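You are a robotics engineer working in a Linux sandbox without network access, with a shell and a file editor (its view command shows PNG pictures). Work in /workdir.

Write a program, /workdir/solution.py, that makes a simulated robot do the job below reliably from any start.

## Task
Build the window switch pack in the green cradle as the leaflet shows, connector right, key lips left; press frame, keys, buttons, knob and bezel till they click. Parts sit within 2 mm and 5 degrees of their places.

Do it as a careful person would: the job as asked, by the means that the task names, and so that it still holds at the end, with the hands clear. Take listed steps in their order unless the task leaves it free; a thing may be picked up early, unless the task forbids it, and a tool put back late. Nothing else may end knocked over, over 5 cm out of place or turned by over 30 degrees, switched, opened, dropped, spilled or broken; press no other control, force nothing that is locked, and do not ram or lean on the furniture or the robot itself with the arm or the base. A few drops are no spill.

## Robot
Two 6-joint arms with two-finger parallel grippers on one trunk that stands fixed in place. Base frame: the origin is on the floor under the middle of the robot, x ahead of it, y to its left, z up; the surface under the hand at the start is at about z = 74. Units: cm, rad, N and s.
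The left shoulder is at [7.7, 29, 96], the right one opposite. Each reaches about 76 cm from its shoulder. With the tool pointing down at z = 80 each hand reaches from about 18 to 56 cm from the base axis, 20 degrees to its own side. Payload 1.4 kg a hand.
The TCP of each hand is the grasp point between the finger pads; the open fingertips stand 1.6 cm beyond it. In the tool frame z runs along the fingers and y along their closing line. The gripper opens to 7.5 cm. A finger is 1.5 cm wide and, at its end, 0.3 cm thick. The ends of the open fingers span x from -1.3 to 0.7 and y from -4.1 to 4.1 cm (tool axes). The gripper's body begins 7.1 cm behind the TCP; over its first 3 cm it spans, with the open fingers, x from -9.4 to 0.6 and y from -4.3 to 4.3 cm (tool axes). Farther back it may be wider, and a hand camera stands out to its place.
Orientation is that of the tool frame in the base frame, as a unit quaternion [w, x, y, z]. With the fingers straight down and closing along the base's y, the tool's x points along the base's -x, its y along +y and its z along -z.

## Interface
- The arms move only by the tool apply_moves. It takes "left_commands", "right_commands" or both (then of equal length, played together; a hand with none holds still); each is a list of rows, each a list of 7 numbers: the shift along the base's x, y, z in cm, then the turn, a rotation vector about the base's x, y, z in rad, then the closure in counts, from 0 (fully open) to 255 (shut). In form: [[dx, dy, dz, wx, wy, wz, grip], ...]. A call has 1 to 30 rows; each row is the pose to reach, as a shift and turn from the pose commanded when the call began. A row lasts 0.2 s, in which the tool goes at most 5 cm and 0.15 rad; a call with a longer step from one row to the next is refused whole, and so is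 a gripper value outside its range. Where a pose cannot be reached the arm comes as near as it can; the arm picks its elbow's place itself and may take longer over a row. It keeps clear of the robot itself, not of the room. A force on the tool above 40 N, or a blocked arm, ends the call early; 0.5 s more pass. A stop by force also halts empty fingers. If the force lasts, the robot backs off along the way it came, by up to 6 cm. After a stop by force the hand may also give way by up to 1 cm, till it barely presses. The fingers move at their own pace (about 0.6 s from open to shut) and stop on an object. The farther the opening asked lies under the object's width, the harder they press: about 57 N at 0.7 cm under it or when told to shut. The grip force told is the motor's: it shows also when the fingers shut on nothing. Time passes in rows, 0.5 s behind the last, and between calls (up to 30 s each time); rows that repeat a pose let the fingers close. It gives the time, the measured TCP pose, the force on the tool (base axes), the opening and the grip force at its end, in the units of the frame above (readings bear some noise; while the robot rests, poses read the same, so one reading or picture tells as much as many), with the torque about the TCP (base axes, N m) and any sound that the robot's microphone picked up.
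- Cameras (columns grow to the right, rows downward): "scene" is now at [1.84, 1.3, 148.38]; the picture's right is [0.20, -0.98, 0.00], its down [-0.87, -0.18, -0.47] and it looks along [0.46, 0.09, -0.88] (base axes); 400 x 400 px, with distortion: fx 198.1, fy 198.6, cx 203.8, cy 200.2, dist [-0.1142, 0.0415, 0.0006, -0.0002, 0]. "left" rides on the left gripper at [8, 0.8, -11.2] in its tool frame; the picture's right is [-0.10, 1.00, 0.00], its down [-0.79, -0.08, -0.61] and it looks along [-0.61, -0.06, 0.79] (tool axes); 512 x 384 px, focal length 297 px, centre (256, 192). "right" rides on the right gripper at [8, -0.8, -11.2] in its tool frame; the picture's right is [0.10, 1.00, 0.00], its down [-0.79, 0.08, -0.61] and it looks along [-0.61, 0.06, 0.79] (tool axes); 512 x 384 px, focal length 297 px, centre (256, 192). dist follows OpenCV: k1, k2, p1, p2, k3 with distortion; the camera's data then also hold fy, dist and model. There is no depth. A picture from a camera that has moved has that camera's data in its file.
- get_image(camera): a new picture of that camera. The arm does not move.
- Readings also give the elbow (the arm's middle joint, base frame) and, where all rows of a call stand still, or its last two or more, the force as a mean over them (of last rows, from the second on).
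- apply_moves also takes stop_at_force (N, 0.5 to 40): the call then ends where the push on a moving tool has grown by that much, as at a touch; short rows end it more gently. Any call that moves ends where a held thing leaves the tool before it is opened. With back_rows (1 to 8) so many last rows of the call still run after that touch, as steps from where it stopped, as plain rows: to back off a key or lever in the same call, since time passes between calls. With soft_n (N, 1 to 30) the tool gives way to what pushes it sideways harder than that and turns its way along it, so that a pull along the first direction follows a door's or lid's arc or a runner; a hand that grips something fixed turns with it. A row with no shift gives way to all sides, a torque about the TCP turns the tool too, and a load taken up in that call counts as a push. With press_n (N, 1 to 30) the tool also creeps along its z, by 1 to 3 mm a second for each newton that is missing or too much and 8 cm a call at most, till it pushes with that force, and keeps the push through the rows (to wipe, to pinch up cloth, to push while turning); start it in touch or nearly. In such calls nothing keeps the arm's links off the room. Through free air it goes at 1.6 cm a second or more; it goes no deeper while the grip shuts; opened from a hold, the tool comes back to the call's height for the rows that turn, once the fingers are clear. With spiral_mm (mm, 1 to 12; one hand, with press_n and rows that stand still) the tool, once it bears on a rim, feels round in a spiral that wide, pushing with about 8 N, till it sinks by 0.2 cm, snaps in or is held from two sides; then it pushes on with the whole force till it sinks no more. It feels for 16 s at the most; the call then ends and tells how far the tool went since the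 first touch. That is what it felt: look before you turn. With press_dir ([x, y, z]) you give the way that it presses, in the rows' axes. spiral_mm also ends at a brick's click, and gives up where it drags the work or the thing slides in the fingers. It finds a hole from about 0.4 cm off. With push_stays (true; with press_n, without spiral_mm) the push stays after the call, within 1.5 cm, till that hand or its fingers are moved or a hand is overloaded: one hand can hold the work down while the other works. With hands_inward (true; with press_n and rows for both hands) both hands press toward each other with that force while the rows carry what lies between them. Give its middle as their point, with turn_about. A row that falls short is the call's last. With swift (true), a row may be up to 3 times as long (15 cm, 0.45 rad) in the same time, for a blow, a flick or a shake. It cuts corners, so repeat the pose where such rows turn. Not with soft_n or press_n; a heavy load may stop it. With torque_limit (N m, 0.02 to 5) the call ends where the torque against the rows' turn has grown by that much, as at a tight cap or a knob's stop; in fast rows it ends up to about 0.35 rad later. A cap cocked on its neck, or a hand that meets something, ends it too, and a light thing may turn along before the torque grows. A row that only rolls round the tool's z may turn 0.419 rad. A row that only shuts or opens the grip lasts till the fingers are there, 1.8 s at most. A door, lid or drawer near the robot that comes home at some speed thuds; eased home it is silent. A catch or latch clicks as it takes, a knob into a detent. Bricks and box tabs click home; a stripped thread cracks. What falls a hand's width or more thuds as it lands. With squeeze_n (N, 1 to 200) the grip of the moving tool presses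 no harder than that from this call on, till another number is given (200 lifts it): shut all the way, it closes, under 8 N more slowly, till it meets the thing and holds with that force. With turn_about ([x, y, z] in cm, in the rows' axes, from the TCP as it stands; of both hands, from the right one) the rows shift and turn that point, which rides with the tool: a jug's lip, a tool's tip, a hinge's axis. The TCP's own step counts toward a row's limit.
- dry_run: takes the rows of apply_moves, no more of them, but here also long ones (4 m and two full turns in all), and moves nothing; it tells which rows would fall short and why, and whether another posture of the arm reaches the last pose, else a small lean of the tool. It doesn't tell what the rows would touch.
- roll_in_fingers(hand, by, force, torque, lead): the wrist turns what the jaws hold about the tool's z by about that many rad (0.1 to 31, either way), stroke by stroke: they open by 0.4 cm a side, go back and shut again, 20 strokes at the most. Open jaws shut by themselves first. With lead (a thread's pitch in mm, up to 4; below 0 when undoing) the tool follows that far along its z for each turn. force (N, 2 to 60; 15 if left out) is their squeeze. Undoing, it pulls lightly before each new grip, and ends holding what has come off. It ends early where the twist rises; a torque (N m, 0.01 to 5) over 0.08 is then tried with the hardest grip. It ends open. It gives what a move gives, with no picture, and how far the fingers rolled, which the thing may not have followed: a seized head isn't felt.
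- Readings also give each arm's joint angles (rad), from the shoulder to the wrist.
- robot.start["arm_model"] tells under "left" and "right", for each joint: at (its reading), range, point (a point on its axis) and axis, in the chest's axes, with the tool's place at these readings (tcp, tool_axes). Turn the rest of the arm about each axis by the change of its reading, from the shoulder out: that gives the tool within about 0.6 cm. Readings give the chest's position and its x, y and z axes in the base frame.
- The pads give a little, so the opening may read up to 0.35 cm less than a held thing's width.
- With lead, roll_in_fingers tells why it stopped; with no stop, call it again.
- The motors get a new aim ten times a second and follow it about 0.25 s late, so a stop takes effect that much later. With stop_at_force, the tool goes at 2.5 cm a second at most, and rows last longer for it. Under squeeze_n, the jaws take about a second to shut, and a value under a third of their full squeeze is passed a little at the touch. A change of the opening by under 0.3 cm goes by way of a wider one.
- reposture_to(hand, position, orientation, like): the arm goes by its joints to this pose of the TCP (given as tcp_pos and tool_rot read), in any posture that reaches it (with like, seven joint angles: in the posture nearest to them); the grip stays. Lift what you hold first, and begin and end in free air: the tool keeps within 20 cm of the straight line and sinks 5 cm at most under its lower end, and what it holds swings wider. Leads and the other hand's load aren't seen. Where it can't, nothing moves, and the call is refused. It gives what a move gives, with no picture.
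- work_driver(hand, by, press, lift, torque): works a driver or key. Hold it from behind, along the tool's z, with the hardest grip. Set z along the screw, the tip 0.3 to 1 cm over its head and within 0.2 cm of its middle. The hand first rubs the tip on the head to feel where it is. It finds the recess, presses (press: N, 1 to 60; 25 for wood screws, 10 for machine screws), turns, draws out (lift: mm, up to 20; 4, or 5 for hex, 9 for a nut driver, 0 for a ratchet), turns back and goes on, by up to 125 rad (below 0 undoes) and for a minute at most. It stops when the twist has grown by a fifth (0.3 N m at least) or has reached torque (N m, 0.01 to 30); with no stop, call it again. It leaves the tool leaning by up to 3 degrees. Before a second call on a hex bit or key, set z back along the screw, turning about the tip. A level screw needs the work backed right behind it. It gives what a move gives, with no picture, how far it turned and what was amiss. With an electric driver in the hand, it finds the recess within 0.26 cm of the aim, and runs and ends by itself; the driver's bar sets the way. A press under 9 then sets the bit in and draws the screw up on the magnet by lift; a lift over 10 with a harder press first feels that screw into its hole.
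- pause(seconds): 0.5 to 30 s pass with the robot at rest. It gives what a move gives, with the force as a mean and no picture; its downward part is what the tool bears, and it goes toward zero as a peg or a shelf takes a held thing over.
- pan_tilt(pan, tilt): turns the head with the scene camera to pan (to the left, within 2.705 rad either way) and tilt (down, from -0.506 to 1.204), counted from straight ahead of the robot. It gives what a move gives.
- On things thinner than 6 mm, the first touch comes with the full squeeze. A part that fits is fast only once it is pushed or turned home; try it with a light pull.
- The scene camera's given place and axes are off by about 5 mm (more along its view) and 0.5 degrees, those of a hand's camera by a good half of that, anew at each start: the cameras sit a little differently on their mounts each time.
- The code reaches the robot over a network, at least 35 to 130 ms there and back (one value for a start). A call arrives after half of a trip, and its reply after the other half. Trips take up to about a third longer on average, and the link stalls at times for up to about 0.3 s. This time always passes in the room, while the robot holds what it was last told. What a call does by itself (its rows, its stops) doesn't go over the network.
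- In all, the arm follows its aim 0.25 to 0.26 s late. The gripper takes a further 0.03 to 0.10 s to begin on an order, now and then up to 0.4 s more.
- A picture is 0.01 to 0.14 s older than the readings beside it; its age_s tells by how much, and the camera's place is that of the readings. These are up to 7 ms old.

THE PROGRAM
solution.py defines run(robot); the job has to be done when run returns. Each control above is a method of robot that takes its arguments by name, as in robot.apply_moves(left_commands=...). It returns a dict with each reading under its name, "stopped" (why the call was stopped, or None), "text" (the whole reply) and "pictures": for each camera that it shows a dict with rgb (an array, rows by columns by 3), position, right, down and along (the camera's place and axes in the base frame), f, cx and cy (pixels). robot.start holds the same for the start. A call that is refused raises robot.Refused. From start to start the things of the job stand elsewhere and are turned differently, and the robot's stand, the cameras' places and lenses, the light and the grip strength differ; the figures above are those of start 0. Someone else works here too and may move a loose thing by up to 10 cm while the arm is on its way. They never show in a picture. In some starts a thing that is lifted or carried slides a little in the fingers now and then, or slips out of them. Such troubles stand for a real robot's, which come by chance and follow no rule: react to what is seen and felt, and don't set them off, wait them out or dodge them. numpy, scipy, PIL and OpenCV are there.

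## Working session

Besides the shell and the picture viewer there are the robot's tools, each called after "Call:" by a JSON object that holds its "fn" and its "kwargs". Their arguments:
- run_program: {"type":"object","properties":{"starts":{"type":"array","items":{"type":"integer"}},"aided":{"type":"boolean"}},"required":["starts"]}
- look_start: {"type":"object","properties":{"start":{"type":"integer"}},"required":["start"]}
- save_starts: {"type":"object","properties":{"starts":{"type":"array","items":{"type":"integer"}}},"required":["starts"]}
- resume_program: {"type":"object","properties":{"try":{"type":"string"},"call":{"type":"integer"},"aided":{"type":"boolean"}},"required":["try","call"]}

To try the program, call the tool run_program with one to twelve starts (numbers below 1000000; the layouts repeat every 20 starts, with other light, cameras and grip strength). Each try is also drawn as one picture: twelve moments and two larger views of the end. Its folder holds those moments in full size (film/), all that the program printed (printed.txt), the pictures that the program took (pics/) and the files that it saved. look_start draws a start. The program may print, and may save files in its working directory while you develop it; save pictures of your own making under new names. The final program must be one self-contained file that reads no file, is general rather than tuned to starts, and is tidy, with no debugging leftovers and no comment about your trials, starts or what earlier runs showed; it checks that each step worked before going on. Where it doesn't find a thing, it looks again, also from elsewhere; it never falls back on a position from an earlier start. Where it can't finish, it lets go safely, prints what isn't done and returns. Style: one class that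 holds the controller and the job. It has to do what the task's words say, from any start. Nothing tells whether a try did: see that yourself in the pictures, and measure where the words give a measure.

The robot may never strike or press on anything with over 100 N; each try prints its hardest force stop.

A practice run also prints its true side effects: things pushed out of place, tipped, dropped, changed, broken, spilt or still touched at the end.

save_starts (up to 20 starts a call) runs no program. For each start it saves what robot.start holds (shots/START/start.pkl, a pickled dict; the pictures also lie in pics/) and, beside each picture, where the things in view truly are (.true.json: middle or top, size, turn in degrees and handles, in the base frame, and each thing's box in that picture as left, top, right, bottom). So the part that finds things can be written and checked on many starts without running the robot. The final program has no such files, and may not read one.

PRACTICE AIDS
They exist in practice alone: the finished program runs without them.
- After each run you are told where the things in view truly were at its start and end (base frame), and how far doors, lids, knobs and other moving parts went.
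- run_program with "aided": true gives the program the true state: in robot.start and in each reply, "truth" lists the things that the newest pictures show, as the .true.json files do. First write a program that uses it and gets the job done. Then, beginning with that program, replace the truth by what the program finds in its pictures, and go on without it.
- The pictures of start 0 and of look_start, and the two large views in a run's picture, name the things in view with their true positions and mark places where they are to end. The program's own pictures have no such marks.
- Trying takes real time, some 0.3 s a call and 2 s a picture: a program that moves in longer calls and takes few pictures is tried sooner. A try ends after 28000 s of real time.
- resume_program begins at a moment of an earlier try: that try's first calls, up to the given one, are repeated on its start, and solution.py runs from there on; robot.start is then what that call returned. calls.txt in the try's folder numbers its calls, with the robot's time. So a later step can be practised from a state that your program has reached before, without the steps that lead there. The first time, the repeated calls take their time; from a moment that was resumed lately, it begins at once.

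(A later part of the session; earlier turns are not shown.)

```bash
cd /workdir/dev; cat src/i_job.py
```

```text
    # ---------------------------------------------------------------------------------------------------- handling

    def set_fingers(self, arm, opening):
        """Opens or shuts the fingers while friction holds the arm where it is."""
        arm.opening = opening
        self.send(arm, [arm.joints + 0.3 * arm.lead * self.friction(arm, arm.joints)] * 5)

    def aiming(self, arm, target, point, side, turn, lean):
        """The way a point of the hand goes per cm of height when the shoulder alone lifts it, and a measure for settle
        that tells how far from the target the hand would come down that way.
        """
        way = jacobian(arm.links, self.readings_for(arm, target), moved(target, point))[:3, 1]
        measure = np.diag([1 / side, 1 / side, 0, 1 / lean, 1 / lean, 1 / turn])
        measure[:2, 2] = -way[:2] / way[2] / side
        return way / way[2], measure

    def sink(self, arm, point, height, tries=1):
        """Lowers a point of the hand to a height by the shoulder alone, which leaves the other joints where they are."""
        for _ in range(tries):
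            place, shoulder = moved(self.tool(arm), point), np.eye(6)[1]
            depth = place[2] - height
            if depth < 0.1:
                break
            arm.lead[1] = 1
            start = arm.joints + arm.lead * self.friction(arm, arm.joints) * (0.5, 1, 0, 0.25, 0.5, 0.5)
            turn = -depth / jacobian(arm.links, arm.joints, place)[2, 1]
            self.send(arm, [start + shoulder * (0.85 * arm.drag[0] + turn * part) for part in [*eased(depth / 0.15), 1]])

    def press(self, arm, target, point, force, draw=(0, 0, 0)):
        """Moves straight to the target, bears down with a point of the hand, draws it along if asked to, and eases off.

        All joints give way evenly. Returns how far the point has stayed above its target.
        """
        path = [(tool, 0) for tool in line_between(self.tool(arm), target, 0.2)]
        path += [(target, load) for load in np.linspace(0, force, 2 + int(force / 3))[1:]]
        path += [(tool, force) for tool in line_between(target, pose(draw) @ target, 0.4)[1:]]
        aims, last = [], arm.joints
        for tool, load in path:
            joints = self.readings_for(arm, tool)
            lever = jacobian(arm.links, joints, moved(tool, point))[2]
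            arm.lead, last = np.clip(arm.lead + (joints - last) / 0.002, -1, 1), joints
            aims.append(joints + arm.lead * self.friction(arm, joints) * (0.5, 1, 1, 1, 0.5, 0.5) - lever * load / STIFFNESS)
        with contextlib.suppress(Setback):
            self.send(arm, aims)
        self.send(arm, [(arm.aim + arm.joints) / 2, arm.joints])
        return (moved(self.tool(arm), point) - moved(target, point))[2]

    def lift_off(self, arm, height):
        self.glide(arm, raised(self.tool(arm), height), 0.7)

    def inspect(self, plan):
        """Brings the open hand over a part and looks at it from there; tells whether it lies as the plan assumes.

        Glare may spoil that look, so less is asked of a part that has been found anew where it was doubted.
        """
        arm, thing, planned = plan.arm, plan.thing, world(plan.thing)
        target = planned @ plan.grip
        arm.opening, _ = self.finger_room(target, plan.width, self.besides(thing))
        self.travel(arm, raised(target, HOVER))
        thing.sigma = np.maximum(thing.sigma, leeway(thing.local, 0.3, 0.05, *ROCKING * has_tumbled(thing)))
        view, = self.look([arm], [thing])
        from_above = unit(world(view)[:3, 3] - middle_of(thing))[2] > 0.45
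        if thing.kind in LONG:
            if thing.share > 0.5:
                self.turn_right_way(view, thing)
        elif thing.kind == self.stray and from_above and thing.share > (0.5 if "button" in thing.kind else 0.2):
            self.tell_faces(view, thing)
        found_anew = any(norm((tool - target)[:3, 3]) < 1.5 for _, tool in self.failures)
        present = thing.share > (0.15 if found_anew else 0.5)
        if not present:
            self.failures.append((arm, target))
            self.forget(thing, view)
        self.take_stock(view, thing)
        change = offset(planned, world(thing))
        return present and norm(change[:3]) < 1.2 and norm(change[3:]) < 0.3 and self.reach(arm, world(thing) @ plan.grip)[1] > 0

    def pick(self, plan):
        """Takes the part that the hand is over, and lifts it."""
        arm, thing = plan.arm, plan.thing
        target = world(thing) @ plan.grip
        self.failures.append((arm, target))
        opening, room = self.finger_room(target, plan.width, self.besides(thing))
        top = moved(world(thing), box_corners(thing.shape))[:, 2].max()
        above = np.clip(top + 0.3 - moved(target, finger_points(0))[:, 2].min(), 0.6, 1.4)
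        levels = moved(plan.grip, finger_points(0))[:, 2]
        lies_flat = thing.kind in LONG and min(abs(levels.min()), abs(levels.max() - thing.shape.high[2])) < 0.03
        way, measure = self.aiming(arm, target, FINGERTIP, np.clip(0.4 * room, 0.07, 0.2), 0.04, 0.012 if lies_flat else 0.05)
        arm.opening = opening
        for hover in (raised(target, above), pose(0.15 * way) @ target):
            self.glide(arm, hover)
            self.settle(arm, hover, FINGERTIP, measure, 3)
        self.sink(arm, FINGERTIP, moved(target, FINGERTIP)[2] - 0.2 * lies_flat, 3)
        while_open = self.tool(arm)
        self.set_fingers(arm, 0)
        if not self.grips(arm, plan.width):
            self.set_fingers(arm, opening)
            self.lift_off(arm, 3)
            raise Setback(f"the fingers have not caught the {thing.kind}")
        thing.source, thing.snaps = world(thing), self.snaps
        self.take_hold(arm, plan, while_open)
        self.check_hold(arm, [arm])
        thing.gripped = thing.local
        self.lift_off(arm, 1.5)
        beneath = self.room[0].shape.high[0] + 1 - moved(self.tool(arm) @ thing.local, box_corners(thing.shape))[:, 0].min()
        if beneath > 0:
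            self.glide(arm, pose((beneath, 0, 0)) @ self.tool(arm))
        if not self.grips(arm, plan.width):
            raise Setback(f"the {thing.kind} has slipped")
        self.failures.pop()

    def grips(self, arm, width):
        return abs(arm.gap + 0.1 - width) < 0.35

    def take_hold(self, arm, plan, while_open):
        """Hangs the part on the hand, squared and centred by the fingers. The hand may have given way as they shut."""
        thing, jump = plan.thing, offset(while_open, self.tool(arm))
        found = inverse(while_open @ pose(jump[:3] / 2, jump[3:] / 2)) @ world(thing) @ plan.grip
        shift = moved(found, FINGERTIP) * (1, 0, 1)
        thing.local = thing.prior = pose(shift, rotvec(found[:3, :3]) * (0, 1, 0)) @ pose(-FINGERTIP) @ inverse(plan.grip)
        squeezed = np.abs(thing.local[1, :3]) > 0.9
        thing.play = np.r_[np.where(squeezed, 0.03, 0.15 + norm(jump[:3]) / 2), np.where(squeezed, 0.04, 0.015)]
        thing.parent, thing.lit, thing.width, arm.held = arm.hand, thing.kind in LONG, plan.width, thing

    def check_hold(self, arm, arms, focus=(), looseness=1.0):
        """Measures how the part sits in the fingers."""
        thing = arm.held
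        thing.sigma = thing.play * looseness
        if self.grips(arm, thing.width):
            self.look(arms, [thing, *focus])
        if not self.grips(arm, thing.width) or thing.share < 0.3 and thing.count > 10:
            raise Setback(f"the {thing.kind} has slipped")

    def has_slid(self, arm):
        """Whether the hand's camera shows the part elsewhere than when it was gripped."""
        thing = arm.held
        then, now = (moved(place, thing.shape.middle) for place in (thing.gripped, thing.local))
        aside = norm(np.cross(now - then, unit(then - arm.mount.local[:3, 3])))
        return aside > 0.15 or norm(offset(thing.gripped, thing.local)[3:]) > 0.12

    def let_go(self, arm):
        """Opens the fingers as far as there is room, and lifts the hand."""
        thing, arm.held = arm.held, None
        self.set_free(thing, self.tool(arm) @ thing.local)
        self.set_fingers(arm, self.finger_room(self.tool(arm), thing.width, self.besides(thing))[0])
        self.lift_off(arm, 3)

    def set_free(self, thing, place):
        """Notes that a part lies on the bench again."""
        thing.parent, thing.local, thing.lit, thing.play = self.bench, inverse(self.bench.local) @ place, True, 0
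        self.things = self.besides(thing) + [thing]

    def put_down(self, arm, rest):
        """Puts the held part down for a new grip."""
        thing = arm.held
        target = rest @ inverse(thing.local)
        self.travel(arm, raised(target, 2))
        thing.sigma = thing.play
        self.look([arm], [thing])
        corners = self.load_corners(arm)
        level = moved(rest, box_corners(thing.shape))[:, 2].min() + max(0, TABLE - moved(target, finger_points(0))[:, 2].min())
        self.glide(arm, raised(target, level + 0.1 - moved(target, corners)[:, 2].min()), 0.3)
        self.sink(arm, corners[moved(self.tool(arm), corners)[:, 2].argmin()], level - 0.15)
        self.let_go(arm)
        thing.local = inverse(self.bench.local) @ settled(thing.kind, pose((*world(thing)[:2, 3], rest[2, 3]), rest[:3, :3]))
        thing.shape, thing.sigma = SHAPES[thing.kind], leeway(thing.local, 0.3, 0.08)
        self.take_stock(*self.look([arm], [thing]))

    def set_aside(self, arm):
        """Puts the held part down where there is room, or else back where it came from."""
        thing = arm.held
        rests, doubts = self.rests_for(thing)
        rests = np.array([thing.source, *rests])
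        tools = rests @ inverse(thing.local)
        costs = self.posture_costs(arm, tools) + 0.03 * norm((tools - self.tool(arm))[:, :3, 3]) + np.r_[3, doubts]
        costs += 2 * np.maximum(TABLE - carried(tools, finger_points(0))[..., 2].min(1), 0)
        cost, index = cheapest(costs, lambda n: self.crowding_cost(tools[n], thing.width, self.besides(thing)))
        if np.isinf(cost):
            return self.put_down(arm, raised(world(thing), TABLE - moved(self.tool(arm), self.load_corners(arm))[:, 2].min()))
        self.put_down(arm, rests[index])

    def hand_over(self, giver):
        """Passes a flat part that has fallen over to the other hand, which takes it from its top. Returns that arm."""
        self.withdraw(self.other(giver))
        self.other(giver).opening = OPEN
        plan = self.plan_meeting(giver)
        taker, thing = plan.arm, plan.thing
        self.travel(giver, plan.place @ inverse(thing.local))
        self.travel(taker, plan.place @ plan.grip @ STAND_OFF, insist=True)
        self.glide(taker, plan.place @ plan.grip @ pose((0, 0, -3.5)), 1)
        thing.sigma = np.repeat([0.6, 0.05], 3)
        self.look([taker], [thing])
        self.glide(taker, world(thing) @ plan.grip)
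        with contextlib.suppress(Setback):
            self.set_fingers(taker, 0)
        if self.grips(taker, plan.width):
            giver.held = None
            self.take_hold(taker, plan, self.tool(taker))
            thing.play = 2 * thing.play
        empty = giver if taker.held else taker
        self.set_fingers(empty, OPEN)
        self.glide(empty, self.tool(empty) @ STAND_OFF, 1)
        self.withdraw(empty)
        if not taker.held:
            raise Setback(f"the other hand has not caught the {thing.kind}")
        return taker

    def way_home(self, thing):
        """The level way from a thing to the nearer shoulder."""
        return min(((arm.links.base - world(thing)[:3, 3]) * (1, 1, 0) for arm in self.arms), key=norm)

    def is_remote(self, thing):
        return norm(self.way_home(thing)) > FAR or distance_to(self.room[1:], middle_of(thing)) < 5

    def draw_nearer(self, thing):
        """Slides a part that lies too far away for a grip over the mat, with a fingertip behind it.

        The bezel may also be drawn by a window, but only lengthwise, as it would tip over otherwise.
        """
        place, outward = world(thing), -unit(self.way_home(thing))
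        middle, edges = middle_of(thing), moved(place, thing.shape.mids)
        in_line = edges[np.abs(np.cross(edges - middle, outward)[:, 2]) < 0.5]
        far_side = middle + outward * ((in_line - middle) @ outward).max()
        hooks = [(far_side + outward * beyond, outward, 0.3) for beyond in (1, 0.6, 0.3)]
        if thing.kind == "bezel":
            lengthwise = place[:3, 0] * np.sign(place[:3, 0] @ outward)
            hooks.append((middle - KEY_COLUMN * lengthwise, lengthwise, 0.2))

        def room(draw):
            return min(1.5, distance_to(self.besides(thing), edges + np.linspace(0.1, 1, 10)[:, None, None] * draw).min())

        for spot, way, swerve in hooks:
            draws = [rotation((0, 0, turn)) @ way * -length
                     for length in np.linspace(max(norm(self.way_home(thing)) - FAR, 0) + 5, 4, 3) for turn in (0, swerve, -swerve)]
            if self.tap(np.array([*spot[:2], edges[:, 2].max()]), 3, max(draws, key=room)):
                return
        raise Setback(f"the {thing.kind} is out of reach")

    def fetch(self, step):
        """Gets a part for the step into a hand, held so that it can be built in. Returns that arm."""
        def candidates():
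            loose = [thing for thing in self.things if self.is_loose(thing) and thing.kind == step.kind]
            return [thing for thing in loose if self.over_cradle(thing)] or loose

        for _ in range(8):
            if self.setbacks and candidates():
                self.search(lambda: step.kind not in self.missing(), 4)
            if not self.search(candidates):
                raise Setback(f"no {step.kind} is to be seen")
            plan = min((self.plan(thing, step) for thing in candidates()), key=lambda plan: plan.cost)
            if plan.cost > 9 and self.is_remote(plan.thing):
                self.forget(plan.thing)
                self.draw_nearer(plan.thing)
            elif np.isinf(plan.cost):
                self.forget(plan.thing)
                raise Setback(f"the {step.kind} is out of reach")
            elif self.inspect(plan):
                self.pick(plan)
                if plan.overturned:
                    self.set_aside(self.hand_over(plan.arm))
                elif plan.rest is None:
                    return plan.arm
                else:
                    self.put_down(plan.arm, plan.rest)
        raise Setback(f"no good grip on the {step.kind}")

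    # ---------------------------------------------------------------------------------------------------- building

    def watch(self, worker, point):
        """Brings the other hand's camera to where it sees a point under the worker's hand from the side."""
        arm, tool = self.other(worker), self.tool(worker)
        tools, sights, cost = self.vantages(arm, point, 20, (256, 105), 15000)
        here = self.tool(arm)
        eye = here @ arm.mount.local
        pixel, depth = project(Record(focal=297, centre=np.array([256, 192])), point, eye)
        if depth > 0 and (np.abs(pixel - (256, 100)) < (190, 55)).all():
            tools, sights = np.concatenate([tools, [here]]), np.vstack([sights, unit(eye[:3, 3] - point)])
            cost = np.r_[cost, 8 * np.log(norm(eye[:3, 3] - point) / 20) ** 2 - 0.3]
        centres, radii = self.outline(worker, raised(tool, -1.5))
        along = np.clip(sights @ (centres - point).T, 0, 25)
        blocked = (radii - norm(point + sights[:, None] * along[..., None] - centres))[:, radii > 1.7].max(1)
        room = np.min([self.separation(arm, tools, raised(tool, rise)) for rise in (-2.5, 3)], axis=0)
        own_sight = unit(moved(tool, worker.mount.local[:3, 3]) - point)
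        cost = (cost + np.maximum(2 - room, 0) ** 2 + np.maximum(blocked + 1, 0) + 3 * (sights @ own_sight) ** 4
                + 8 * np.maximum(0.5 - sights[:, 2], 0))
        for vantage in tools[np.argsort(cost)[:15]]:
            if np.array_equal(vantage, here) and arm.opening == NARROW:
                return
            if self.is_clear(arm, vantage):
                arm.opening = NARROW
                return self.travel(arm, vantage, insist=True)

    def seated_tool(self, arm, step, height=0.0):
        """The hand's pose in which the held part is so high over its place."""
        return raised(self.seat(step), height) @ inverse(arm.held.local)

    def align(self, arm, step, scatter):
        """Brings the held part just over its place by what both cameras show, and lowers it until it should be caught.

        After a miss, scatter (cm) makes it aim a little differently.
        """
        thing, guides = arm.held, [self.cradle, self.base_of(step)]
        aside = pose((*self.random.normal(0, scatter, 2), 0))
        self.watch(arm, self.seat(step)[:3, 3] + (0, 0, step.entry))
        self.check_hold(arm, self.arms, guides)
        if self.has_slid(arm) and self.setbacks < 3 or self.reach(arm, self.seated_tool(arm, step))[1] < 0:
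            raise Setback(f"the {thing.kind} has slid in the fingers")
        thing.prior = thing.local
        way, measure = self.aiming(arm, self.seated_tool(arm, step, step.entry), thing.local[:3, 3], 0.05,
                                   *((0.009, 0.03) if step.kind in LONG else (0.04, 0.07)))
        for round_number in range(6):
            hover, point = aside @ pose(0.35 * way) @ self.seated_tool(arm, step, step.entry), thing.local[:3, 3]
            miss = moved(hover, point) - moved(self.tool(arm), point)
            if self.is_fast(thing) or round_number and self.settle(arm, hover, point, measure, 0) < 1.1 + 0.15 * round_number:
                break
            if miss[2] > 0.3:
                self.lift_off(arm, miss[2] + 0.7)
            if norm(miss) > 0.5 or miss[2] > 0.3:
                self.glide(arm, hover, 0.3)
            self.settle(arm, hover, point, measure, 4)
            self.check_hold(arm, self.arms, guides, 0.3)
        self.sink(arm, thing.local[:3, 3], self.seat(step)[2, 3] + step.entry - 0.2)

    def insert(self, arm, step):
        """Sets the held part into its place, presses it till it clicks if it is to, and lets it go."""
        thing = arm.held
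        thing.shape = SHAPES.get("lifted " + step.kind, thing.shape)
        for attempt in range(4):
            if not attempt or arm.adrift:
                self.travel(arm, self.seated_tool(arm, step, step.entry + 1.8))
            self.align(arm, step, 0.03 * attempt)
            for force in (1, 5, 10, 16):
                high = self.press(arm, self.seated_tool(arm, step), thing.local[:3, 3], force)
                entered = high < 0.65 * step.entry
                if self.is_fast(thing) if step.clicks else entered:
                    return self.let_go(arm)
                if force > 1 and not entered or arm.adrift:
                    break
            if entered:
                return self.let_go(arm)
            self.lift_off(arm, step.entry + 1.5 - min(high, step.entry))
        raise Setback(f"the {step.kind} does not go in")

    def is_fast(self, thing):
        """Whether a click has been heard since the part was taken."""
        return self.snaps > thing.snaps

    def has_clicked(self, step):
        """Whether a click has been heard for each part that needs one, up to this step, and none has popped out since."""
        return self.snaps - self.pops >= sum(thing.step.clicks for thing in self.built) + step.clicks

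    def tap(self, spot, force, draw=(0, 0, 0)):
        """Presses on a spot with the shut fingers, and tells whether it was within reach.

        To draw a far thing along, the hand may lie low and on its side.
        """
        pitches, rolls = (range(30, 70, 3), range(-60, 61, 15)) if any(draw) else (range(0, 46, 5), [0])
        yaws, pitches, rolls = np.radians(list(itertools.product(range(0, 360, 5), pitches, rolls))).T
        turns = tool_turn(yaws, pitches) @ [rotation((0, 0, roll)) for roll in rolls]
        tips = np.c_[-np.clip(turns[:, 2, :2] / 0.3, -1, 1) * (0.4, 0.2), np.full(len(turns), FINGER_END)]
        tools = np.array([pose(spot - turn @ tip, turn) for turn, tip in zip(turns, tips)])

        def crowding(_, k):
            way = np.linspace(0, 1, 7)[:, None, None] * draw - (0, 0, 1.2 * any(draw))
            points, centres = moved(tools[k], finger_points(0)), moved(tools[k], HAND_SPHERES[:, :3])
            finger_room = distance_to(self.things, points[points[:, 2] > spot[2] + 0.5] + way).min()
            return 4 * max(0.5 - min(finger_room, (distance_to(self.things, centres + way) - HAND_SPHERES[:, 3]).min()), 0)

        flatness = 8 * any(draw) * (1 + turns[:, 2, 2])
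        cost, (side, k) = cheapest(np.array([self.posture_costs(arm, tools) + flatness for arm in self.arms]), crowding)
        if np.isinf(cost):
            return False
        arm, hover = self.arms[side], raised(tools[k], 0.6)
        arm.opening = 0
        self.travel(arm, raised(hover, 1.6))
        self.look([arm])
        self.glide(arm, hover)
        self.settle(arm, hover, tips[k], np.diag([7, 7, 0, 10, 10, 10]), 3)
        self.press(arm, raised(tools[k], -0.1), tips[k], force, draw)
        self.glide(arm, raised(self.tool(arm), 0.3) @ pose((0, 0, -4 if any(draw) else -2.5)))
        return True

    def seat_error(self, thing, step):
        """Looks at a part that should be in its place; returns how far from it its corners are, or None if it is not seen."""
        seat, corners, was_lost = self.seat(step), box_corners(thing.shape), not among(thing, self.things)
        self.set_free(thing, seat)
        thing.sigma = np.array([0.13, 0.13, 0.3, 0.05, 0.04, 0.03])
        views = self.look(self.arms, [thing, self.cradle])
        thing.local = raised(thing.local, max(0, seat[2, 3] - world(thing)[2, 3]))
        if thing.share > 0.5 and sum(explained(view, thing) for view in views) > 0:
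            return moved(inverse(seat) @ world(thing), corners) - corners
        if was_lost:
            self.forget(thing)
        return None

    def secure(self, thing, step):
        """Presses a part that has left the hand at its place until it is home, and tells whether it is."""
        def is_home():
            return self.has_clicked(step) if step.clicks else error[:, 2].mean() < 0.2 and error[:, 2].max() < 0.35

        if step.clicks and self.has_clicked(step):
            return True
        for force, spot in [*itertools.product((10, 20) if step.clicks else (3,), PRESS_SPOTS[step.kind.split()[-1]]), (0, None)]:
            error = self.seat_error(thing, step)
            if error is None or norm(error[:, :2]).mean() > 0.3:
                return False
            if force and not is_home():
                self.tap(moved(world(thing), spot), force)
            if is_home():
                return True
        for earlier in reversed(self.built):
            if self.pops and earlier.step.clicks and not self.has_clicked(step):
                self.tap(moved(world(earlier), PRESS_SPOTS[earlier.kind.split()[-1]][0]), 12)
        return is_home()

    def record(self, thing, step):
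        """Makes a part that is home a piece of the pack, and drops what it covers from the map."""
        base, seat = self.base_of(step), self.seat(step)
        guides = any(later.base == step.kind for later in STEPS)
        thing.parent, thing.local, thing.step = base, inverse(world(base)) @ seat, step
        thing.sigma = np.array([0.03, 0.03, 0.01, 0.001, 0.001, 0.004]) if guides else None
        covered = [old for old in self.built if old.kind in ("board", "pad") and step.kind == "frame"
                   or old.kind == "pusher" and norm(old.step.seat[:2, 3] - step.seat[:2, 3]) < 0.1]
        self.things = [other for other in self.besides(thing) if not among(other, covered)] + [thing]
        self.built.append(thing)

    def recover(self):
        """Takes the arms apart and empties the hands after a setback."""
        self.note(self.robot.pause(seconds=0.5))
        for arm in sorted(self.arms, key=lambda arm: arm.held is not None) * 2:
            if (arm.adrift or self.other(arm).adrift) and self.separation(arm, self.tool(arm)) < 3:
                with contextlib.suppress(Setback):
                    self.withdraw(arm)
        for arm in self.arms:
            self.hand_nodes(arm)
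            if arm.held and self.is_fast(arm.held):
                self.let_go(arm)
            elif arm.held and arm.gap > min(0.3, arm.held.width - 0.3):
                self.set_aside(arm)
            elif arm.held:
                self.forget(arm.held)
                arm.held = None

    def get_ready(self):
        for choice in (0, 0, 1, 0, 2):
            try:
                self.find_bench(choice)
                return self.calibrate_arms()
            except (Setback, self.robot.Refused) as setback:
                print(f"Looking again: {setback}.")
        raise Setback("the cradle was not found")

    def over_cradle(self, thing):
        return (np.abs(moved(inverse(self.bench.local), world(thing)[:3, 3])[:2]) < (8, 3.5)).all()

    def build_in(self, step):
        """Does one step. A part that was lost over the cradle may have dropped into its place."""
        thing = None
        for self.setbacks in range(8):
            try:
                if self.setbacks:
                    self.stray = step.kind
                    self.recover()
                if thing and self.over_cradle(thing) and self.secure(thing, step):
                    return self.record(thing, step)
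                thing = None
                arm = self.fetch(step)
                thing = arm.held
                self.insert(arm, step)
                if self.secure(thing, step):
                    return self.record(thing, step)
                thing = None
                raise Setback(f"the {step.kind} is not home")
            except (Setback, self.robot.Refused) as setback:
                print(f"Trying again: {setback}.")
        raise Setback(f"the {step.kind} could not be built in")

    def build(self):
        try:
            self.get_ready()
            for step in STEPS:
                self.build_in(step)
            print("The switch pack is built.")
        except (Setback, self.robot.Refused) as setback:
            print(f"Giving up: {setback}. Not done: {', '.join(step.kind for step in STEPS[len(self.built):])}.")
            with contextlib.suppress(Setback, self.robot.Refused):
                self.recover()
        for arm in self.arms:
            with contextlib.suppress(Setback, self.robot.Refused):
                self.withdraw(arm)
```

```bash
cd /workdir/dev; sed -n 230,487p src/g_see.py
```

```text
            arm.hand.local = self.bench.local @ local
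            if among(arm, arms):
                arm.trim = inverse(self.tool(arm)) @ arm.hand.local

    def missing(self):
        kinds = STANDS + [step.kind for step in STEPS]
        for thing in self.built + [thing for thing in self.things if not among(thing, self.built)]:
            if thing.kind in kinds:
                kinds.remove(thing.kind)
        return kinds

    def take_stock(self, view, spared=None):
        """Forgets the things that the picture does not show where they were, and looks for those not known."""
        for thing in self.besides(spared):
            if (thing.share < 0.4 and thing.count >= 14 and self.is_loose(thing)
                    or thing.share < 0.3 and thing.count >= 60 and thing.kind in STANDS):
                self.forget(thing, view)
        view.on_mat = self.on_mat(on_plane(view, np.indices(view.usable.shape[::-1]).T, TABLE + 0.6), -3)
        self.spot_large(view, LONG + STANDS[:1])
        self.spot_large(view, STANDS[1:])
        if self.stray in LONG and self.stray in self.missing():
            self.spot_fallen(view, self.stray)
        self.chart(view, self.spot_small(view), 45)

    def is_loose(self, thing):
        return thing.step is None and thing.parent is self.bench and thing.kind not in STANDS + ["cradle"]

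    def new_thing(self, kind, place, sigma=None):
        return node(inverse(self.bench.local) @ place, self.bench, SHAPES[kind], sigma, kind=kind, step=None, share=0, count=0, play=0)

    def refine(self, view, thing, reaches, backdrop=()):
        result = fit([(view, thing)], [thing], [*view.scene, *backdrop], reaches)
        thing.share, thing.count = result.share[0], result.count[0]
        return thing

    def spot_large(self, view, kinds):
        """Adds the missing stands or flat parts of these kinds that the picture shows."""
        wanted = [kind for kind in kinds if kind in self.missing() and kind != self.stray]
        if not wanted:
            return
        hidden = silhouettes(view, [thing for thing in self.things if thing.kind not in STANDS + ["cradle"] * (kinds[0] in LONG)
                                    or thing.kind in STANDS and kinds[0] in STANDS])
        middle = on_plane(view, np.array([256.0, 130]), TABLE)
        found = [self.fit_large(view, *guess) for guess in flat_candidates(view, wanted, middle, 30, hidden | ~view.on_mat)]
        for thing in sorted(found, key=lambda thing: -thing.share):
            taken = any(norm(world(old)[:2, 3] - world(thing)[:2, 3]) < 2.5 for old in self.things if old.kind in kinds)
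            has_room = self.on_mat(world(thing)[:3, 3], 1) and distance_to([self.cradle], moved(world(thing), (0, 0, 0.4))) > 0
            if is_well_seen(view, thing) and has_room and thing.kind in self.missing() and not taken:
                thing.sigma = leeway(thing.local, 0.2, 0.02, *[0.2, 0.03] * (thing.kind in LONG))
                self.enter(thing, view)

    def enter(self, thing, view):
        self.things.append(thing)
        view.scene.append(thing)

    def spot_fallen(self, view, kind):
        """Adds a flat part that may have fallen, whichever way it lies: where most is unexplained, or on the cradle."""
        def fitted(turn, middle, reaches):
            place = bedded(SHAPES[kind], resting(kind, turn, middle), self.things)
            thing = self.new_thing(kind, place, leeway(place, 2, 0.1, 0.3, 0.08))
            if place[2, 3] > TABLE + 0.3:
                thing.shape = SHAPES.get("lifted " + kind, thing.shape)
            thing.turn = turn
            return self.refine(view, thing, reaches)

        def merit(thing):
            return (thing.share - 0.3) * thing.share * np.sqrt(thing.count)

        unknown = cv2.GaussianBlur(np.float32(surprises(view, view.scene) * view.on_mat), (0, 0), 25)
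        middles = [on_plane(view, np.array(cv2.minMaxLoc(unknown)[3], float), TABLE + 1.5), world(self.cradle)[:3, 3]]
        rough = [fitted(rotation((0, 0, yaw)) @ lie, middle, (45, 5, 4)) for middle in middles
                 for lie, period in LIES[kind] for yaw in np.radians(np.arange(0, period, 7.5))]
        found = [self.fit_large(view, *guess) for guess in flat_candidates(view, [kind], middles[0], 30, ~view.on_mat)]
        for guess in sorted(rough, key=merit)[-10:]:
            for thing in (guess, fitted(guess.turn, middle_of(guess), (20, 5, 4))):
                self.turn_right_way(view, thing)
                found.append(self.refine(view, thing, (4, 3, 3, 1.5)))
        self.dbg = found
        best = max(found, key=merit)
        flipped = world(best) @ pose((0, 0, HANDLES[kind][0][3]), (0, np.pi, 0))
        twin = self.refine(view, self.new_thing(kind, flipped, best.sigma), (3, 1.5))
        thing = max(best, twin, key=lambda thing: (thing.share - 0.45) * thing.count)
        least_share = 0.55 if thing.count > 180 else 0.7
        if is_well_seen(view, thing, least_share) and self.on_mat(middle_of(thing), -2) and explained(view, thing) > 0:
            thing.sigma = leeway(thing.local, 0.3, 0.03, 0.3, 0.06)
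            self.enter(thing, view)

    def fit_large(self, view, kind, place):
        """The best fit of a large thing near a place: on the mat or on a stand, tilted, or shifted along its length."""
        sight, best = place[:3, 3] - world(view)[:3, 3], None
        lies = [(0, 0.012, 0.002), (1.15, 0.15, 0.004), (0.6, 0.5, 0.08)][:1 if kind in STANDS else 3]
        for shift, (height, rise, lean) in itertools.product((0, 2, -2), lies):
            top = moved(place, (shift, 0, 0)) + sight / sight[2] * (height + 0.6 * SHAPES[kind].high[2] - 1.2)
            start = pose((*top[:2], TABLE + height), place[:3, :3])
            on_unseen_stand = height > 0 and kind == "board" and "rails" in self.missing()
            backdrop = [node(raised(start, -height), shape=SHAPES["stand"])] * on_unseen_stand
            thing = self.refine(view, self.new_thing(kind, start, leeway(start, 1, 0.1, rise, lean)), (12, 5, 4, 3), backdrop)
            if thing.share > 0.45:
                self.turn_right_way(view, thing)
                self.refine(view, thing, (4, 3, 1.5), backdrop)
            best = thing if best is None or thing.share > best.share else best
            if not (0.25 if shift else 0.15) < best.share < (0.8 if shift else 0.9):
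                break
        return best

    def turn_right_way(self, view, thing):
        """Turns a nearly symmetric thing by half a turn if the picture says so."""
        twin = node(thing.local @ pose(turn=(0, 0, np.pi)), thing.parent, thing.shape)
        fits = colour_fits(view, view.usable, [thing, twin], moved(world(thing), (0, 0, thing.shape.high[2] / 2)))
        if fits[1][0] > fits[0][0] + 0.03:
            thing.local = thing.prior = twin.local

    def tell_faces(self, view, thing):
        """Tells by the marks on its faces, and by its outline, which way round a small part fills its box."""
        places = world(thing) @ look_alikes(thing.shape)
        twins = [self.new_thing(thing.kind, place, leeway(place, 0.3, 0.1, *ROCKING)) for place in places]
        bare_view, misfits, margin = Record(**{**vars(view), "scene": [old for old in view.scene if old is not thing]}), 0, 0.03
        if "button" not in thing.kind:
            shares = np.array([self.refine(bare_view, twin, (8, 3, 2)).share for twin in twins])
            gains = np.array([gain for gain, _, _ in colour_fits(view, view.usable, twins, middle_of(thing))])
            misfits, margin = -2 * gains - 4 * shares, 0.7
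        misfits = misfits + mark_misfits(view, twins)
        self.dbg = (misfits, twins)
        if misfits.min() < misfits[0] - margin:
            twin = twins[misfits.argmin()]
            thing.local, thing.share = twin.local, max(thing.share, twin.share)
            thing.sigma = leeway(thing.local, 0.1, 0.05, *ROCKING)

    def spot_small(self, view):
        """Adds the small parts that the picture shows; returns what is still unexplained in it."""
        surprise = surprises(view, view.scene)
        for kinds, pixel, radius in colour_patches(view, surprise):
            middle = on_plane(view, pixel, TABLE + 0.8)
            distance = norm(middle - world(view)[:3, 3])
            column, row = pixel.astype(int)
            plausible = (0.4 if len(kinds) > 1 else 0.2) < radius * distance / view.focal < 1.8
            if plausible and distance < 42 and self.on_mat(middle, -2) and surprise[row - 1:row + 2, column - 1:column + 2].any():
                thing = self.identify(view, surprise, kinds, middle)
                if not thing and self.stray in kinds and self.stray in self.missing():
                    sight = on_plane(view, pixel, TABLE + np.linspace(5, 0.8, 22)[:, None])
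                    middle = sight[(ground(self.things, sight) + 0.85 > sight[:, 2]).argmax()]
                    thing = self.identify(view, surprise, [self.stray], middle, (0.25, 0.25))
                if thing:
                    self.enter(thing, view)
                    surprise = surprise * ~silhouettes(view, [thing], 2)
        return surprise

    def on_mat(self, points, margin):
        """Whether points lie over the mat and in front of the leaflet."""
        beyond = np.abs(moved(inverse(self.bench.local), points)[..., :2] - self.mat.mean(0)) - np.ptp(self.mat, axis=0) / 2
        at_leaflet = moved(inverse(world(self.room[1])), points)
        return (beyond.max(-1) < -margin) & ((at_leaflet[..., 1] < -margin) | (np.abs(at_leaflet[..., 0]) > 21.5 + margin))

    def identify(self, view, surprise, kinds, middle, unevenness=()):
        """The small part, and the way it lies, that explains the picture best around a point; None if none does.

        unevenness tells by how much a part that lies on other things may be raised and may lean.
        """
        best = None
        for tumbled in (False, True):
            guesses = [self.new_thing(kind, resting(kind, rotation((0, 0, yaw)) @ lie, middle - (0, 0, 0.8)))
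                       for kind in kinds for lie, period in LIES[kind.split()[-1]][tumbled:None if tumbled else 1]
                       for yaw in np.radians(np.arange(0, period, 15))]
            fits = colour_fits(view, surprise, guesses, middle, 8)
            for thing, (gain, right_tone, shift) in sorted(zip(guesses, fits), key=lambda pair: -pair[1][0])[:2 + 2 * len(kinds)]:
                place = pose(shift) @ world(thing)
                whole = sample(view.usable, project(view, moved(place, box_corners(thing.shape)))[0]).mean()
                if whole < 0.8 or right_tone < 0.6:
                    continue
                thing = self.new_thing(thing.kind, place, leeway(place, 0.25, 0.2, *(unevenness or ROCKING * tumbled)))
                self.refine(view, thing, (4,) * len(unevenness) + (3, 2, 1.5))
                centre = middle_of(thing)
                (gain, _, _), = colour_fits(view, surprise, [thing], centre)
                thing.merit = gain * (0.5 + thing.share) * (0.85 if tumbled else 1)
                if thing.share > 0.7 and thing.count >= 12 and gain > 0.25 and distance_to(self.things, centre) > 0.25:
                    best = thing if best is None or thing.merit > best.merit else best
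            if best and best.share > 0.88:
                break
        return best

    def view_point(self, point, distance=30, pixel=(256, 85), arms=None, avoid=None):
        """Brings a hand's camera over a point, looking down as steeply as it can, and returns that arm.

        avoid collects the directions that the point has been seen from; a new one is preferred.
        """
        options = []
        for arm in arms or [arm for arm in self.arms if not arm.held]:
            tools, sights, cost = self.vantages(arm, point, distance, pixel)
            if len(tools):
                cost += 2 * np.arccos(sights[:, 2]) + 0.5 * (self.separation(arm, tools) < 0)
                for sight in avoid or []:
                    cost += 2 * np.exp(-(norm(sights - sight) / 0.4) ** 2)
                options.append((cost.min(), arm, tools[cost.argmin()], sights[cost.argmin()]))
        if not options:
            return None
        _, arm, tool, sight = min(options, key=lambda option: option[0])
        if avoid is not None:
            avoid.append(sight)
        centres, radii = self.outline(self.other(arm), self.tool(self.other(arm)))
        if (norm(np.cross(centres - point, sight)) - radii).min() < 0.45 * distance:
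            self.withdraw(self.other(arm))
        arm.opening = (6, 3, 5, 4, NARROW)[len(arm.views)]
        self.travel(arm, tool)
        return arm

    def calibrate_arms(self):
        """Shows the cradle to each hand's camera from several sides."""
        for arm in sorted(self.arms, key=lambda arm: norm(arm.links.base - self.bench.local[:3, 3])):
            sights, good = [], 0
            for distance, pixel in [(24, (256, 85)), (19, (256, 85)), (27, (95, 120)), (27, (417, 120))] * 2:
                if good < 4 and self.view_point(world(self.cradle)[:3, 3], distance, pixel, [arm], sights):
                    kept = len(self.sightings)
                    view, = self.look([arm], [self.cradle])
                    if self.cradle.share > 0.45:
                        good += 1
                        self.take_stock(view)
                    else:
                        del self.sightings[kept:]
                        self.calibrate()
            if good < 2:
                raise Setback(f"the {arm.name} hand's camera does not find the cradle")

    def search(self, done, views=16):
        """Looks over the mat until done() holds, each time where something unknown is likeliest to lie."""
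        sights = []
        for k in range(views):
            if done():
                break
            if k % 4 == 0:
                for arm in self.arms[:k]:
                    self.withdraw(arm)
                self.survey(*self.overview())
            cells = self.cells()
            interest = ndimage.gaussian_filter(self.clutter * self.on_mat(cells, 1.5) + 0.002, 1.5, mode="constant")
            point = cells.reshape(-1, 3)[(np.sqrt(interest) * self.promise).argmax()]
            self.promise *= 1 - 0.7 * self.nearness(point, 7)
            arm = self.view_point(point, avoid=sights)
            del sights[:-2]
            if arm:
                self.take_stock(*self.look([arm]))
        return done()

    def nearness(self, point, radius):
        """For each cell of the mat: 1 near the point, falling to 0 beyond the radius."""
        return self.on_mat(self.cells(), 0) / (1 + (norm((self.cells() - point)[..., :2]) / radius) ** 4)

    def cells(self):
        """A grid of points over the mat."""
        x, y = np.meshgrid(*(np.arange(low + 1, high, 2) for low, high in self.mat.T))
        return moved(self.bench.local, np.stack([x, y, np.ones_like(x)], -1))

    def forget(self, thing, *views):
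        """Drops a thing from the map and from what views expect; the next search begins around where it was."""
        near = self.nearness(world(thing)[:3, 3], 11)
        self.promise, self.clutter = np.maximum(self.promise, 1.5 * near), np.maximum(self.clutter, 0.1 * near)
        self.things = self.besides(thing)
        for view in views:
            view.scene = [other for other in view.scene if other is not thing]
```

```bash
cd /workdir/dev; cat src/h_plan.py; cat e13.py; cat s2.sh; cat fac.py sma.py
```

```text
    # ---------------------------------------------------------------------------------------------------- planning

    def seat(self, step):
        """Where a part belongs, given where the part that guides it has been seen."""
        base = world(self.base_of(step))
        return pose((*base[:2, 3], TABLE), (0, 0, heading(base))) @ step.seat

    def base_of(self, step):
        return next(thing for thing in [self.cradle] + self.built if thing.kind == step.base)

    def besides(self, thing):
        return [other for other in self.things if other is not thing]

    def posture_costs(self, arm, tools, care=1):
        """How badly the arm stands at tool poses near the table; a stretched arm moves less exactly."""
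        cost = np.full(tools.shape[:-2], np.inf)
        over_table = (tools[..., 2, :3] @ HAND_SPHERES[:, :3].T - HAND_SPHERES[:, 3]).min(-1) + tools[..., 2, 3] - TABLE
        possible = (over_table > 0.4) & (tools[..., 2, 2] < 0)
        if possible.any():
            _, slack, bend = self.reach(arm, tools[possible])
            reached = (slack > 0.05) & (bend > LEAST_BEND + 0.01)
            possible[possible] = reached
            room = np.minimum(self.clearance(arm, tools[possible], NARROW), over_table[possible])
            strain = care * 0.25 / bend ** 2 + 30 * np.maximum(0.42 - bend, 0) + 3 * np.maximum(0.25 - slack, 0)
            cost[possible] = strain[reached] + np.maximum(1.3 - room, 0) + np.where(room > 0.2, 0, np.inf)
        return cost + care * (tools[..., 2, 0] + 0.2) ** 2

    def finger_room(self, tool, width, obstacles):
        """The opening that leaves the fingers most room between the part and the obstacles, and that room."""
        openings = np.minimum(width + np.array([0.35, 0.6, 0.9, 1.3, 1.8]), OPEN)
        points = np.array([moved(tool, finger_points(opening)) for opening in openings])
        distances = np.minimum(distance_to(obstacles + self.room[1:2], points), distance_to(self.room[:1], points + (0, 0, HOVER)) - 0.8)
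        rooms = np.minimum(distances.min(1), (openings - width) / 2)
        return openings[(rooms + 0.02 * openings).argmax()], rooms.max()

    def crowding_cost(self, tool, width, obstacles):
        """How badly other things stand in the way of a grip."""
        hand_room = (distance_to(obstacles, moved(tool, HAND_SPHERES[:, :3])) - HAND_SPHERES[:, 3]).min()
        room = min(self.finger_room(tool, width, obstacles)[1], hand_room)
        return 3 * max(0.5 - room, 0) + 20 * max(0.1 - room, 0)

    def rests_for(self, thing):
        """Poses in which a part could be put down, on the mat or, for the flat parts, on the rails; and a cost for each.

        Mat that has not been seen to be bare is the last resort.
        """
        others, cells, shape = self.besides(thing), self.cells(), thing.shape
        spots = cells[self.on_mat(cells, 3) & (distance_to(others, cells) > 3.3)]
        turns = [resting(thing.kind, rotation((0, 0, yaw)) @ lie, (0, 0, 0)) for yaw in np.radians(np.arange(0, 360, 15))
                 for lie, _ in LIES["key"][:6 if has_tumbled(thing) else 1]]
        rests = self.random.permutation((np.array([pose((*spot[:2], TABLE)) for spot in spots])[:, None] @ turns).reshape(-1, 4, 4))
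        grid = [np.linspace(shape.low[0], shape.high[0], 12), (-3, -1, 1, 3)] if thing.kind in LONG else [(-1.5, 0, 1.5)] * 2
        footprint = np.array(list(itertools.product(*grid, [0.5])))
        points = carried(rests, footprint)
        index = (moved(inverse(self.bench.local), points)[..., 1::-1] - self.mat[0, ::-1] - 1) / 2
        bare = ndimage.map_coordinates(self.bare, np.moveaxis(index, -1, 0), order=0).all(1)
        free, on_rails, count = self.on_mat(points, 1).all(1), [], 1500 if has_tumbled(thing) else 600
        if thing.kind in LONG:
            free &= distance_to(others, points - (0, 0, 0.3)).min(1) > 1
            on_rails = [world(rails) @ pose((0, y, rails.shape.high[2]), (0, 0, yaw)) for rails in others for y in (-3.5, 0, 3.5)
                        for yaw in (0, np.pi) if rails.kind == "rails"]
            on_rails = [rest for rest in on_rails
                        if distance_to([other for other in others if other.kind != "rails"], moved(rest, footprint)).min() > 1]
        sure = [*on_rails, *rests[free & bare][:count]]
        rests = np.array([*sure, *rests[free & ~bare][:count // 2]]).reshape(-1, 4, 4)
        by_wall = np.maximum(11 - distance_to(self.room[1:], rests[:, :3, 3]), 0)
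        return rests, 0.2 * by_wall + 5 * (np.arange(len(rests)) >= len(sure))

    def plan(self, thing, step):
        """Which arm takes a part and how; and, unless it can be built in so, where it is put down for a new grip.

        The hand can hardly swing by a right angle, so a part that has tumbled is let go a little tilted.
        """
        grips, obstacles = grips_on(thing.kind), self.besides(thing)
        place = raised(world(thing), max(0, TABLE - moved(world(thing), box_corners(thing.shape))[:, 2].min()))

        def costs(places, care=1, tilt=np.eye(4)):
            tools = places[:, None] @ (grips.tools @ tilt)
            lowest = tools[..., 2, 3] + FINGER_END * tools[..., 2, 2] - FINGER_HALF * np.abs(tools[..., 2, 0])
            return np.stack([self.posture_costs(arm, tools, care) + np.where(lowest > TABLE - 0.06, 0, np.inf) for arm in self.arms], 1)

        def crowding(where, k):
            return self.crowding_cost(where @ grips.tools[k], grips.widths[k], obstacles)

        def crowding_at_rest(n):
            return crowding(rests[n], k) + crowding(rests[n], (retaking[n] + onward).min(0).argmin())

        taking = costs(place[None])[0] + grips.costs
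        for arm, tool in self.failures:
            taking[int(arm is self.arms[1])] += np.exp(-((place @ grips.tools - tool) ** 2 @ (8, 8, 8, 0.1)).sum(1))
        overturned, rest = thing.kind in LONG and place[2, 2] < 0.6, None
        direct = costs(self.seat(step)[None], 3)[0] + np.where(grips.final, 0, np.inf)
        onward = direct = np.zeros_like(direct) if overturned else direct
        cost, (side, k) = cheapest(taking + direct, lambda _, k: crowding(place, k))
        if not overturned and cost > direct.min() + REGRIP + taking.min():
            rests, doubts = self.rests_for(thing)
            tilt = pose(FINGERTIP, (0, -0.1 * has_tumbled(thing), 0)) @ pose(-FINGERTIP)
            retaking = costs(rests) + grips.costs
            putting = costs(rests, 1, tilt) if has_tumbled(thing) else retaking - grips.costs
            for _ in range(4):
                via = REGRIP + putting + (2 * doubts + (retaking + onward).min((1, 2)))[:, None, None]
                onward = np.minimum(direct, via.min(0, initial=np.inf))
            cost, (side, k) = cheapest(taking + onward, lambda _, k: crowding(place, k))
            if onward[side, k] < direct[side, k]:
                rest = rests[cheapest(via[:, side, k], crowding_at_rest)[1]] @ grips.tools[k] @ tilt @ inverse(grips.tools[k])
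        return Record(thing=thing, arm=self.arms[side], grip=grips.tools[k], width=grips.widths[k], overturned=overturned,
                      rest=rest, cost=cost)

    def plan_meeting(self, giver):
        """A pose in the air for a flat part that is held from the wrong side, and the other hand's grip on it there."""
        def is_free(arm, tools):
            tools = np.stack([tools, tools @ STAND_OFF])
            _, slack, bend = self.reach(arm, tools)
            free = (slack > 0.15) & (bend > 0.5) & (carried(tools, HAND_SPHERES[:, :3])[..., 2].min(-1) > CRUISE + 2)
            free[free] = self.clearance(arm, tools[free], OPEN) > 3
            return free.all(0)

        def cost(plan):
            tool = plan.place @ plan.grip
            room = self.separation(taker, np.array([tool, tool @ STAND_OFF]), plan.place @ own, with_load=False).min()
            return plan.cost + (tool @ taker.mount.local)[2, 2] + max(5 - room, 0)

        taker, thing, own, grips = self.other(giver), giver.held, inverse(giver.held.local), grips_on(giver.held.kind)
        useful = np.flatnonzero((grips.tools[:, 2, 2] < -0.7) & (grips.tools[:, 2, 0] < 0.01) & (grips.widths > 4)
                                & (np.abs(grips.tools[:, 0, 3] - own[0, 3]) > 5.5))
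        places = np.array([pose(self.random.uniform((26, -18, CRUISE + 6), (50, 18, CRUISE + 28)), turn)
                           for turn in self.random.normal(0, 1.5, (40000, 3))])
        places = places[is_free(giver, places @ own)]
        options = self.random.permutation(np.argwhere(is_free(taker, places[:, None] @ grips.tools[useful])))[:800]
        if not len(options):
            raise Setback(f"the {thing.kind} cannot be turned over")
        return min((Record(thing=thing, arm=taker, place=places[n], grip=grips.tools[useful[k]] @ pose((0, 0, 0.2)),
                           width=grips.widths[useful[k]], cost=grips.costs[useful[k]]) for n, k in options), key=cost)
import builtins
def print(*a,**k):
    if 'file' in k: return builtins.print(*a,**k)
    L('PRINT',*a)
class Dev2(Dev):
    def tr(s,th):
        c=[x for x in getattr(s.robot,'__dict__').get('truth',[]) if NAMES.get(x['name'])==th.kind]
        if c: x=min(c,key=lambda x:norm(x['centre']-world(th)[:3,3]));return x['centre'],x['yaw'],x['tilt'],x['foot_top_z']
    def build_in(s,step): L('=====',step.kind,s.robot.n,s.robot.t);s.step=step;return super().build_in(step)
    def align(s,arm,step,sc): super().align(arm,step,sc);L('sunk',s.robot.n,s.rel(arm,step))
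    def press(s,arm,T,p,f,*a): r=super().press(arm,T,p,f,*a);L('press',f,s.robot.n,((moved(s.tool(arm),p)-moved(T,p))@s.bench.local[:3,:3]*10).round(1));return r
    def take_hold(s,arm,plan,w): super().take_hold(arm,plan,w);L('gap',s.robot.n,arm.gap,plan.width,mm(inverse(plan.grip),arm.held.local))
    def seat_error(s,th,st): e=super().seat_error(th,st);L('seat',mm(s.seat(st),world(th)),round(th.share,2),s.tr(th));return e
    def tap(s,spot,*a): L('TAP',s.robot.n,spot,*a);return super().tap(spot,*a)
    def view_point(s,p,*a,**k): r=super().view_point(p,*a,**k);L('  view',moved(inverse(s.bench.local),p)[:2].round(),r and r.name);return r
    def survey(s,v,h): super().survey(v,h);s.robot.mark('survey',n=s.robot.n,clutter=s.clutter,promise=s.promise,bare=s.bare)
def run(robot):
    t=Tap(robot); b=Dev2(t)
    try: b.build();builtins.print(len(b.built),b.snaps,b.pops)
    except Exception: L(traceback.format_exc()); builtins.print('EXC',len(b.built))
bash sm.sh $@ | sed -E 's/ (hou|boa|pad|fra|pus|sil|bla|red|kno|gre|blu|bez)[0-9]+( (hou|boa|pad|fra|pus|sil|bla|red|kno|gre|blu|bez)[0-9]+)* ((hou|boa|pad|fra|pus|sil|bla|red|kno|gre|blu|bez)[0-9]+)/ \4/g; s/! The switch pack is built./OK/' | paste - - | cut -c1-700
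"fac.py: replay tell_faces on inspections of keys and knobs"
from lib import *
import re
for a in sys.argv[1:]:
    run,s,*rest=a.split('/');L=open(rundir(run,s)+'/log.txt').read().split('\n');ns={}
    for l0,l1 in zip(L,L[1:]):
        q=re.search(r'look#(\d+).*\*(sil|bla|kno)',l1)
        if q and 'plan' in l0 and int(q[1])>=int((rest or [0])[0]): ns[int(q[1])]=q[2]
    ns=dict(list(ns.items())[:7])
    for b,m,V in rebuilt(run,s,lambda m:m['n'] in ns):
        v=V[0];H=m['arms'][v.name=='right']['hand']
        t=min((t for t in b.things if t.kind.startswith(ns[m['n']])),key=lambda t:norm(middle_of(t)-H[:3,3]))
        if unit(world(v)[:3,3]-middle_of(t))[2]<.45 or t.share<.2: continue
        x=min(v.truth,key=lambda x:norm(x['centre']-middle_of(t)));tl=lambda t:int(np.degrees(np.arccos(np.clip(t.local[2,2],-1,1))))
        t0,s0,p0=tl(t),t.share,t.local;b.tell_faces(v,t);mi,tw=b.dbg;o=np.argsort(mi)[:2]
        print(a,m['n'],t.kind[:3],'true',x['tilt'],f'was {t0} s{s0:.2f}','CHANGED'*(t.local is not p0),[f'{k}:{tl(tw[k])} s{tw[k].share:.2f} {mi[k]-mi[0]:.1f}' for k in o],'WRONG'*int(abs(tl(t)-x['tilt'])>35))
"sma.py RUN START kind calls: why identify fails"
from lib import *
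run,s,kind=sys.argv[1:4];ns=[int(x) for x in sys.argv[4:]]
def desc(t): return f"{t.kind[:7]}@{middle_of(t).round(1)}up{t.local[2,:3].round(1)} s{t.share:.2f}x{t.count:.0f}"
for b,m,V in rebuilt(run,s,lambda m:m['n'] in ns):
    base=list(b.things)
    for v in V:
        tr=[x for x in v.truth or [] if all(w in x['name'] for w in kind.split())]
        if not tr: continue
        x=max(tr,key=lambda x:x['tilt']+10*x['centre'][2]);c=np.array(x['centre'])
        if not sample(v.usable,project(v,c[None])[0])[0]: continue
        b.things=[t for t in base if t.kind!=kind or t.step or norm(middle_of(t)-c)>3 and t.share>.5];v.scene=[t for t in v.scene if among(t,b.things) or t.kind in('finger','palm')];b.stray=kind;old=list(b.things)
        print(m['n'],v.name,c,x['tilt'],kind in b.missing())
        def ident(view,sur,kinds,mid,*a):
            log=[];b.refine=lambda *a:log.append(SwitchPackBuilder.refine(b,*a))
            r=SwitchPackBuilder.identify(b,view,sur,kinds,mid,*a)
            if norm(np.cross(mid-c,unit(c-world(v)[:3,3])))<2.5:
                print('  ident',len(kinds),mid.round(1),a,r and desc(r),len(log))
                for t in sorted(log,key=lambda t:-t.share)[:2*(not r)]: print('       ',desc(t),np.round(colour_fits(v,sur,[t],middle_of(t))[0][:2],2),distance_to(b.things,middle_of(t)).round(2))
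            return r
        b.identify=ident;b.spot_small(v)
```

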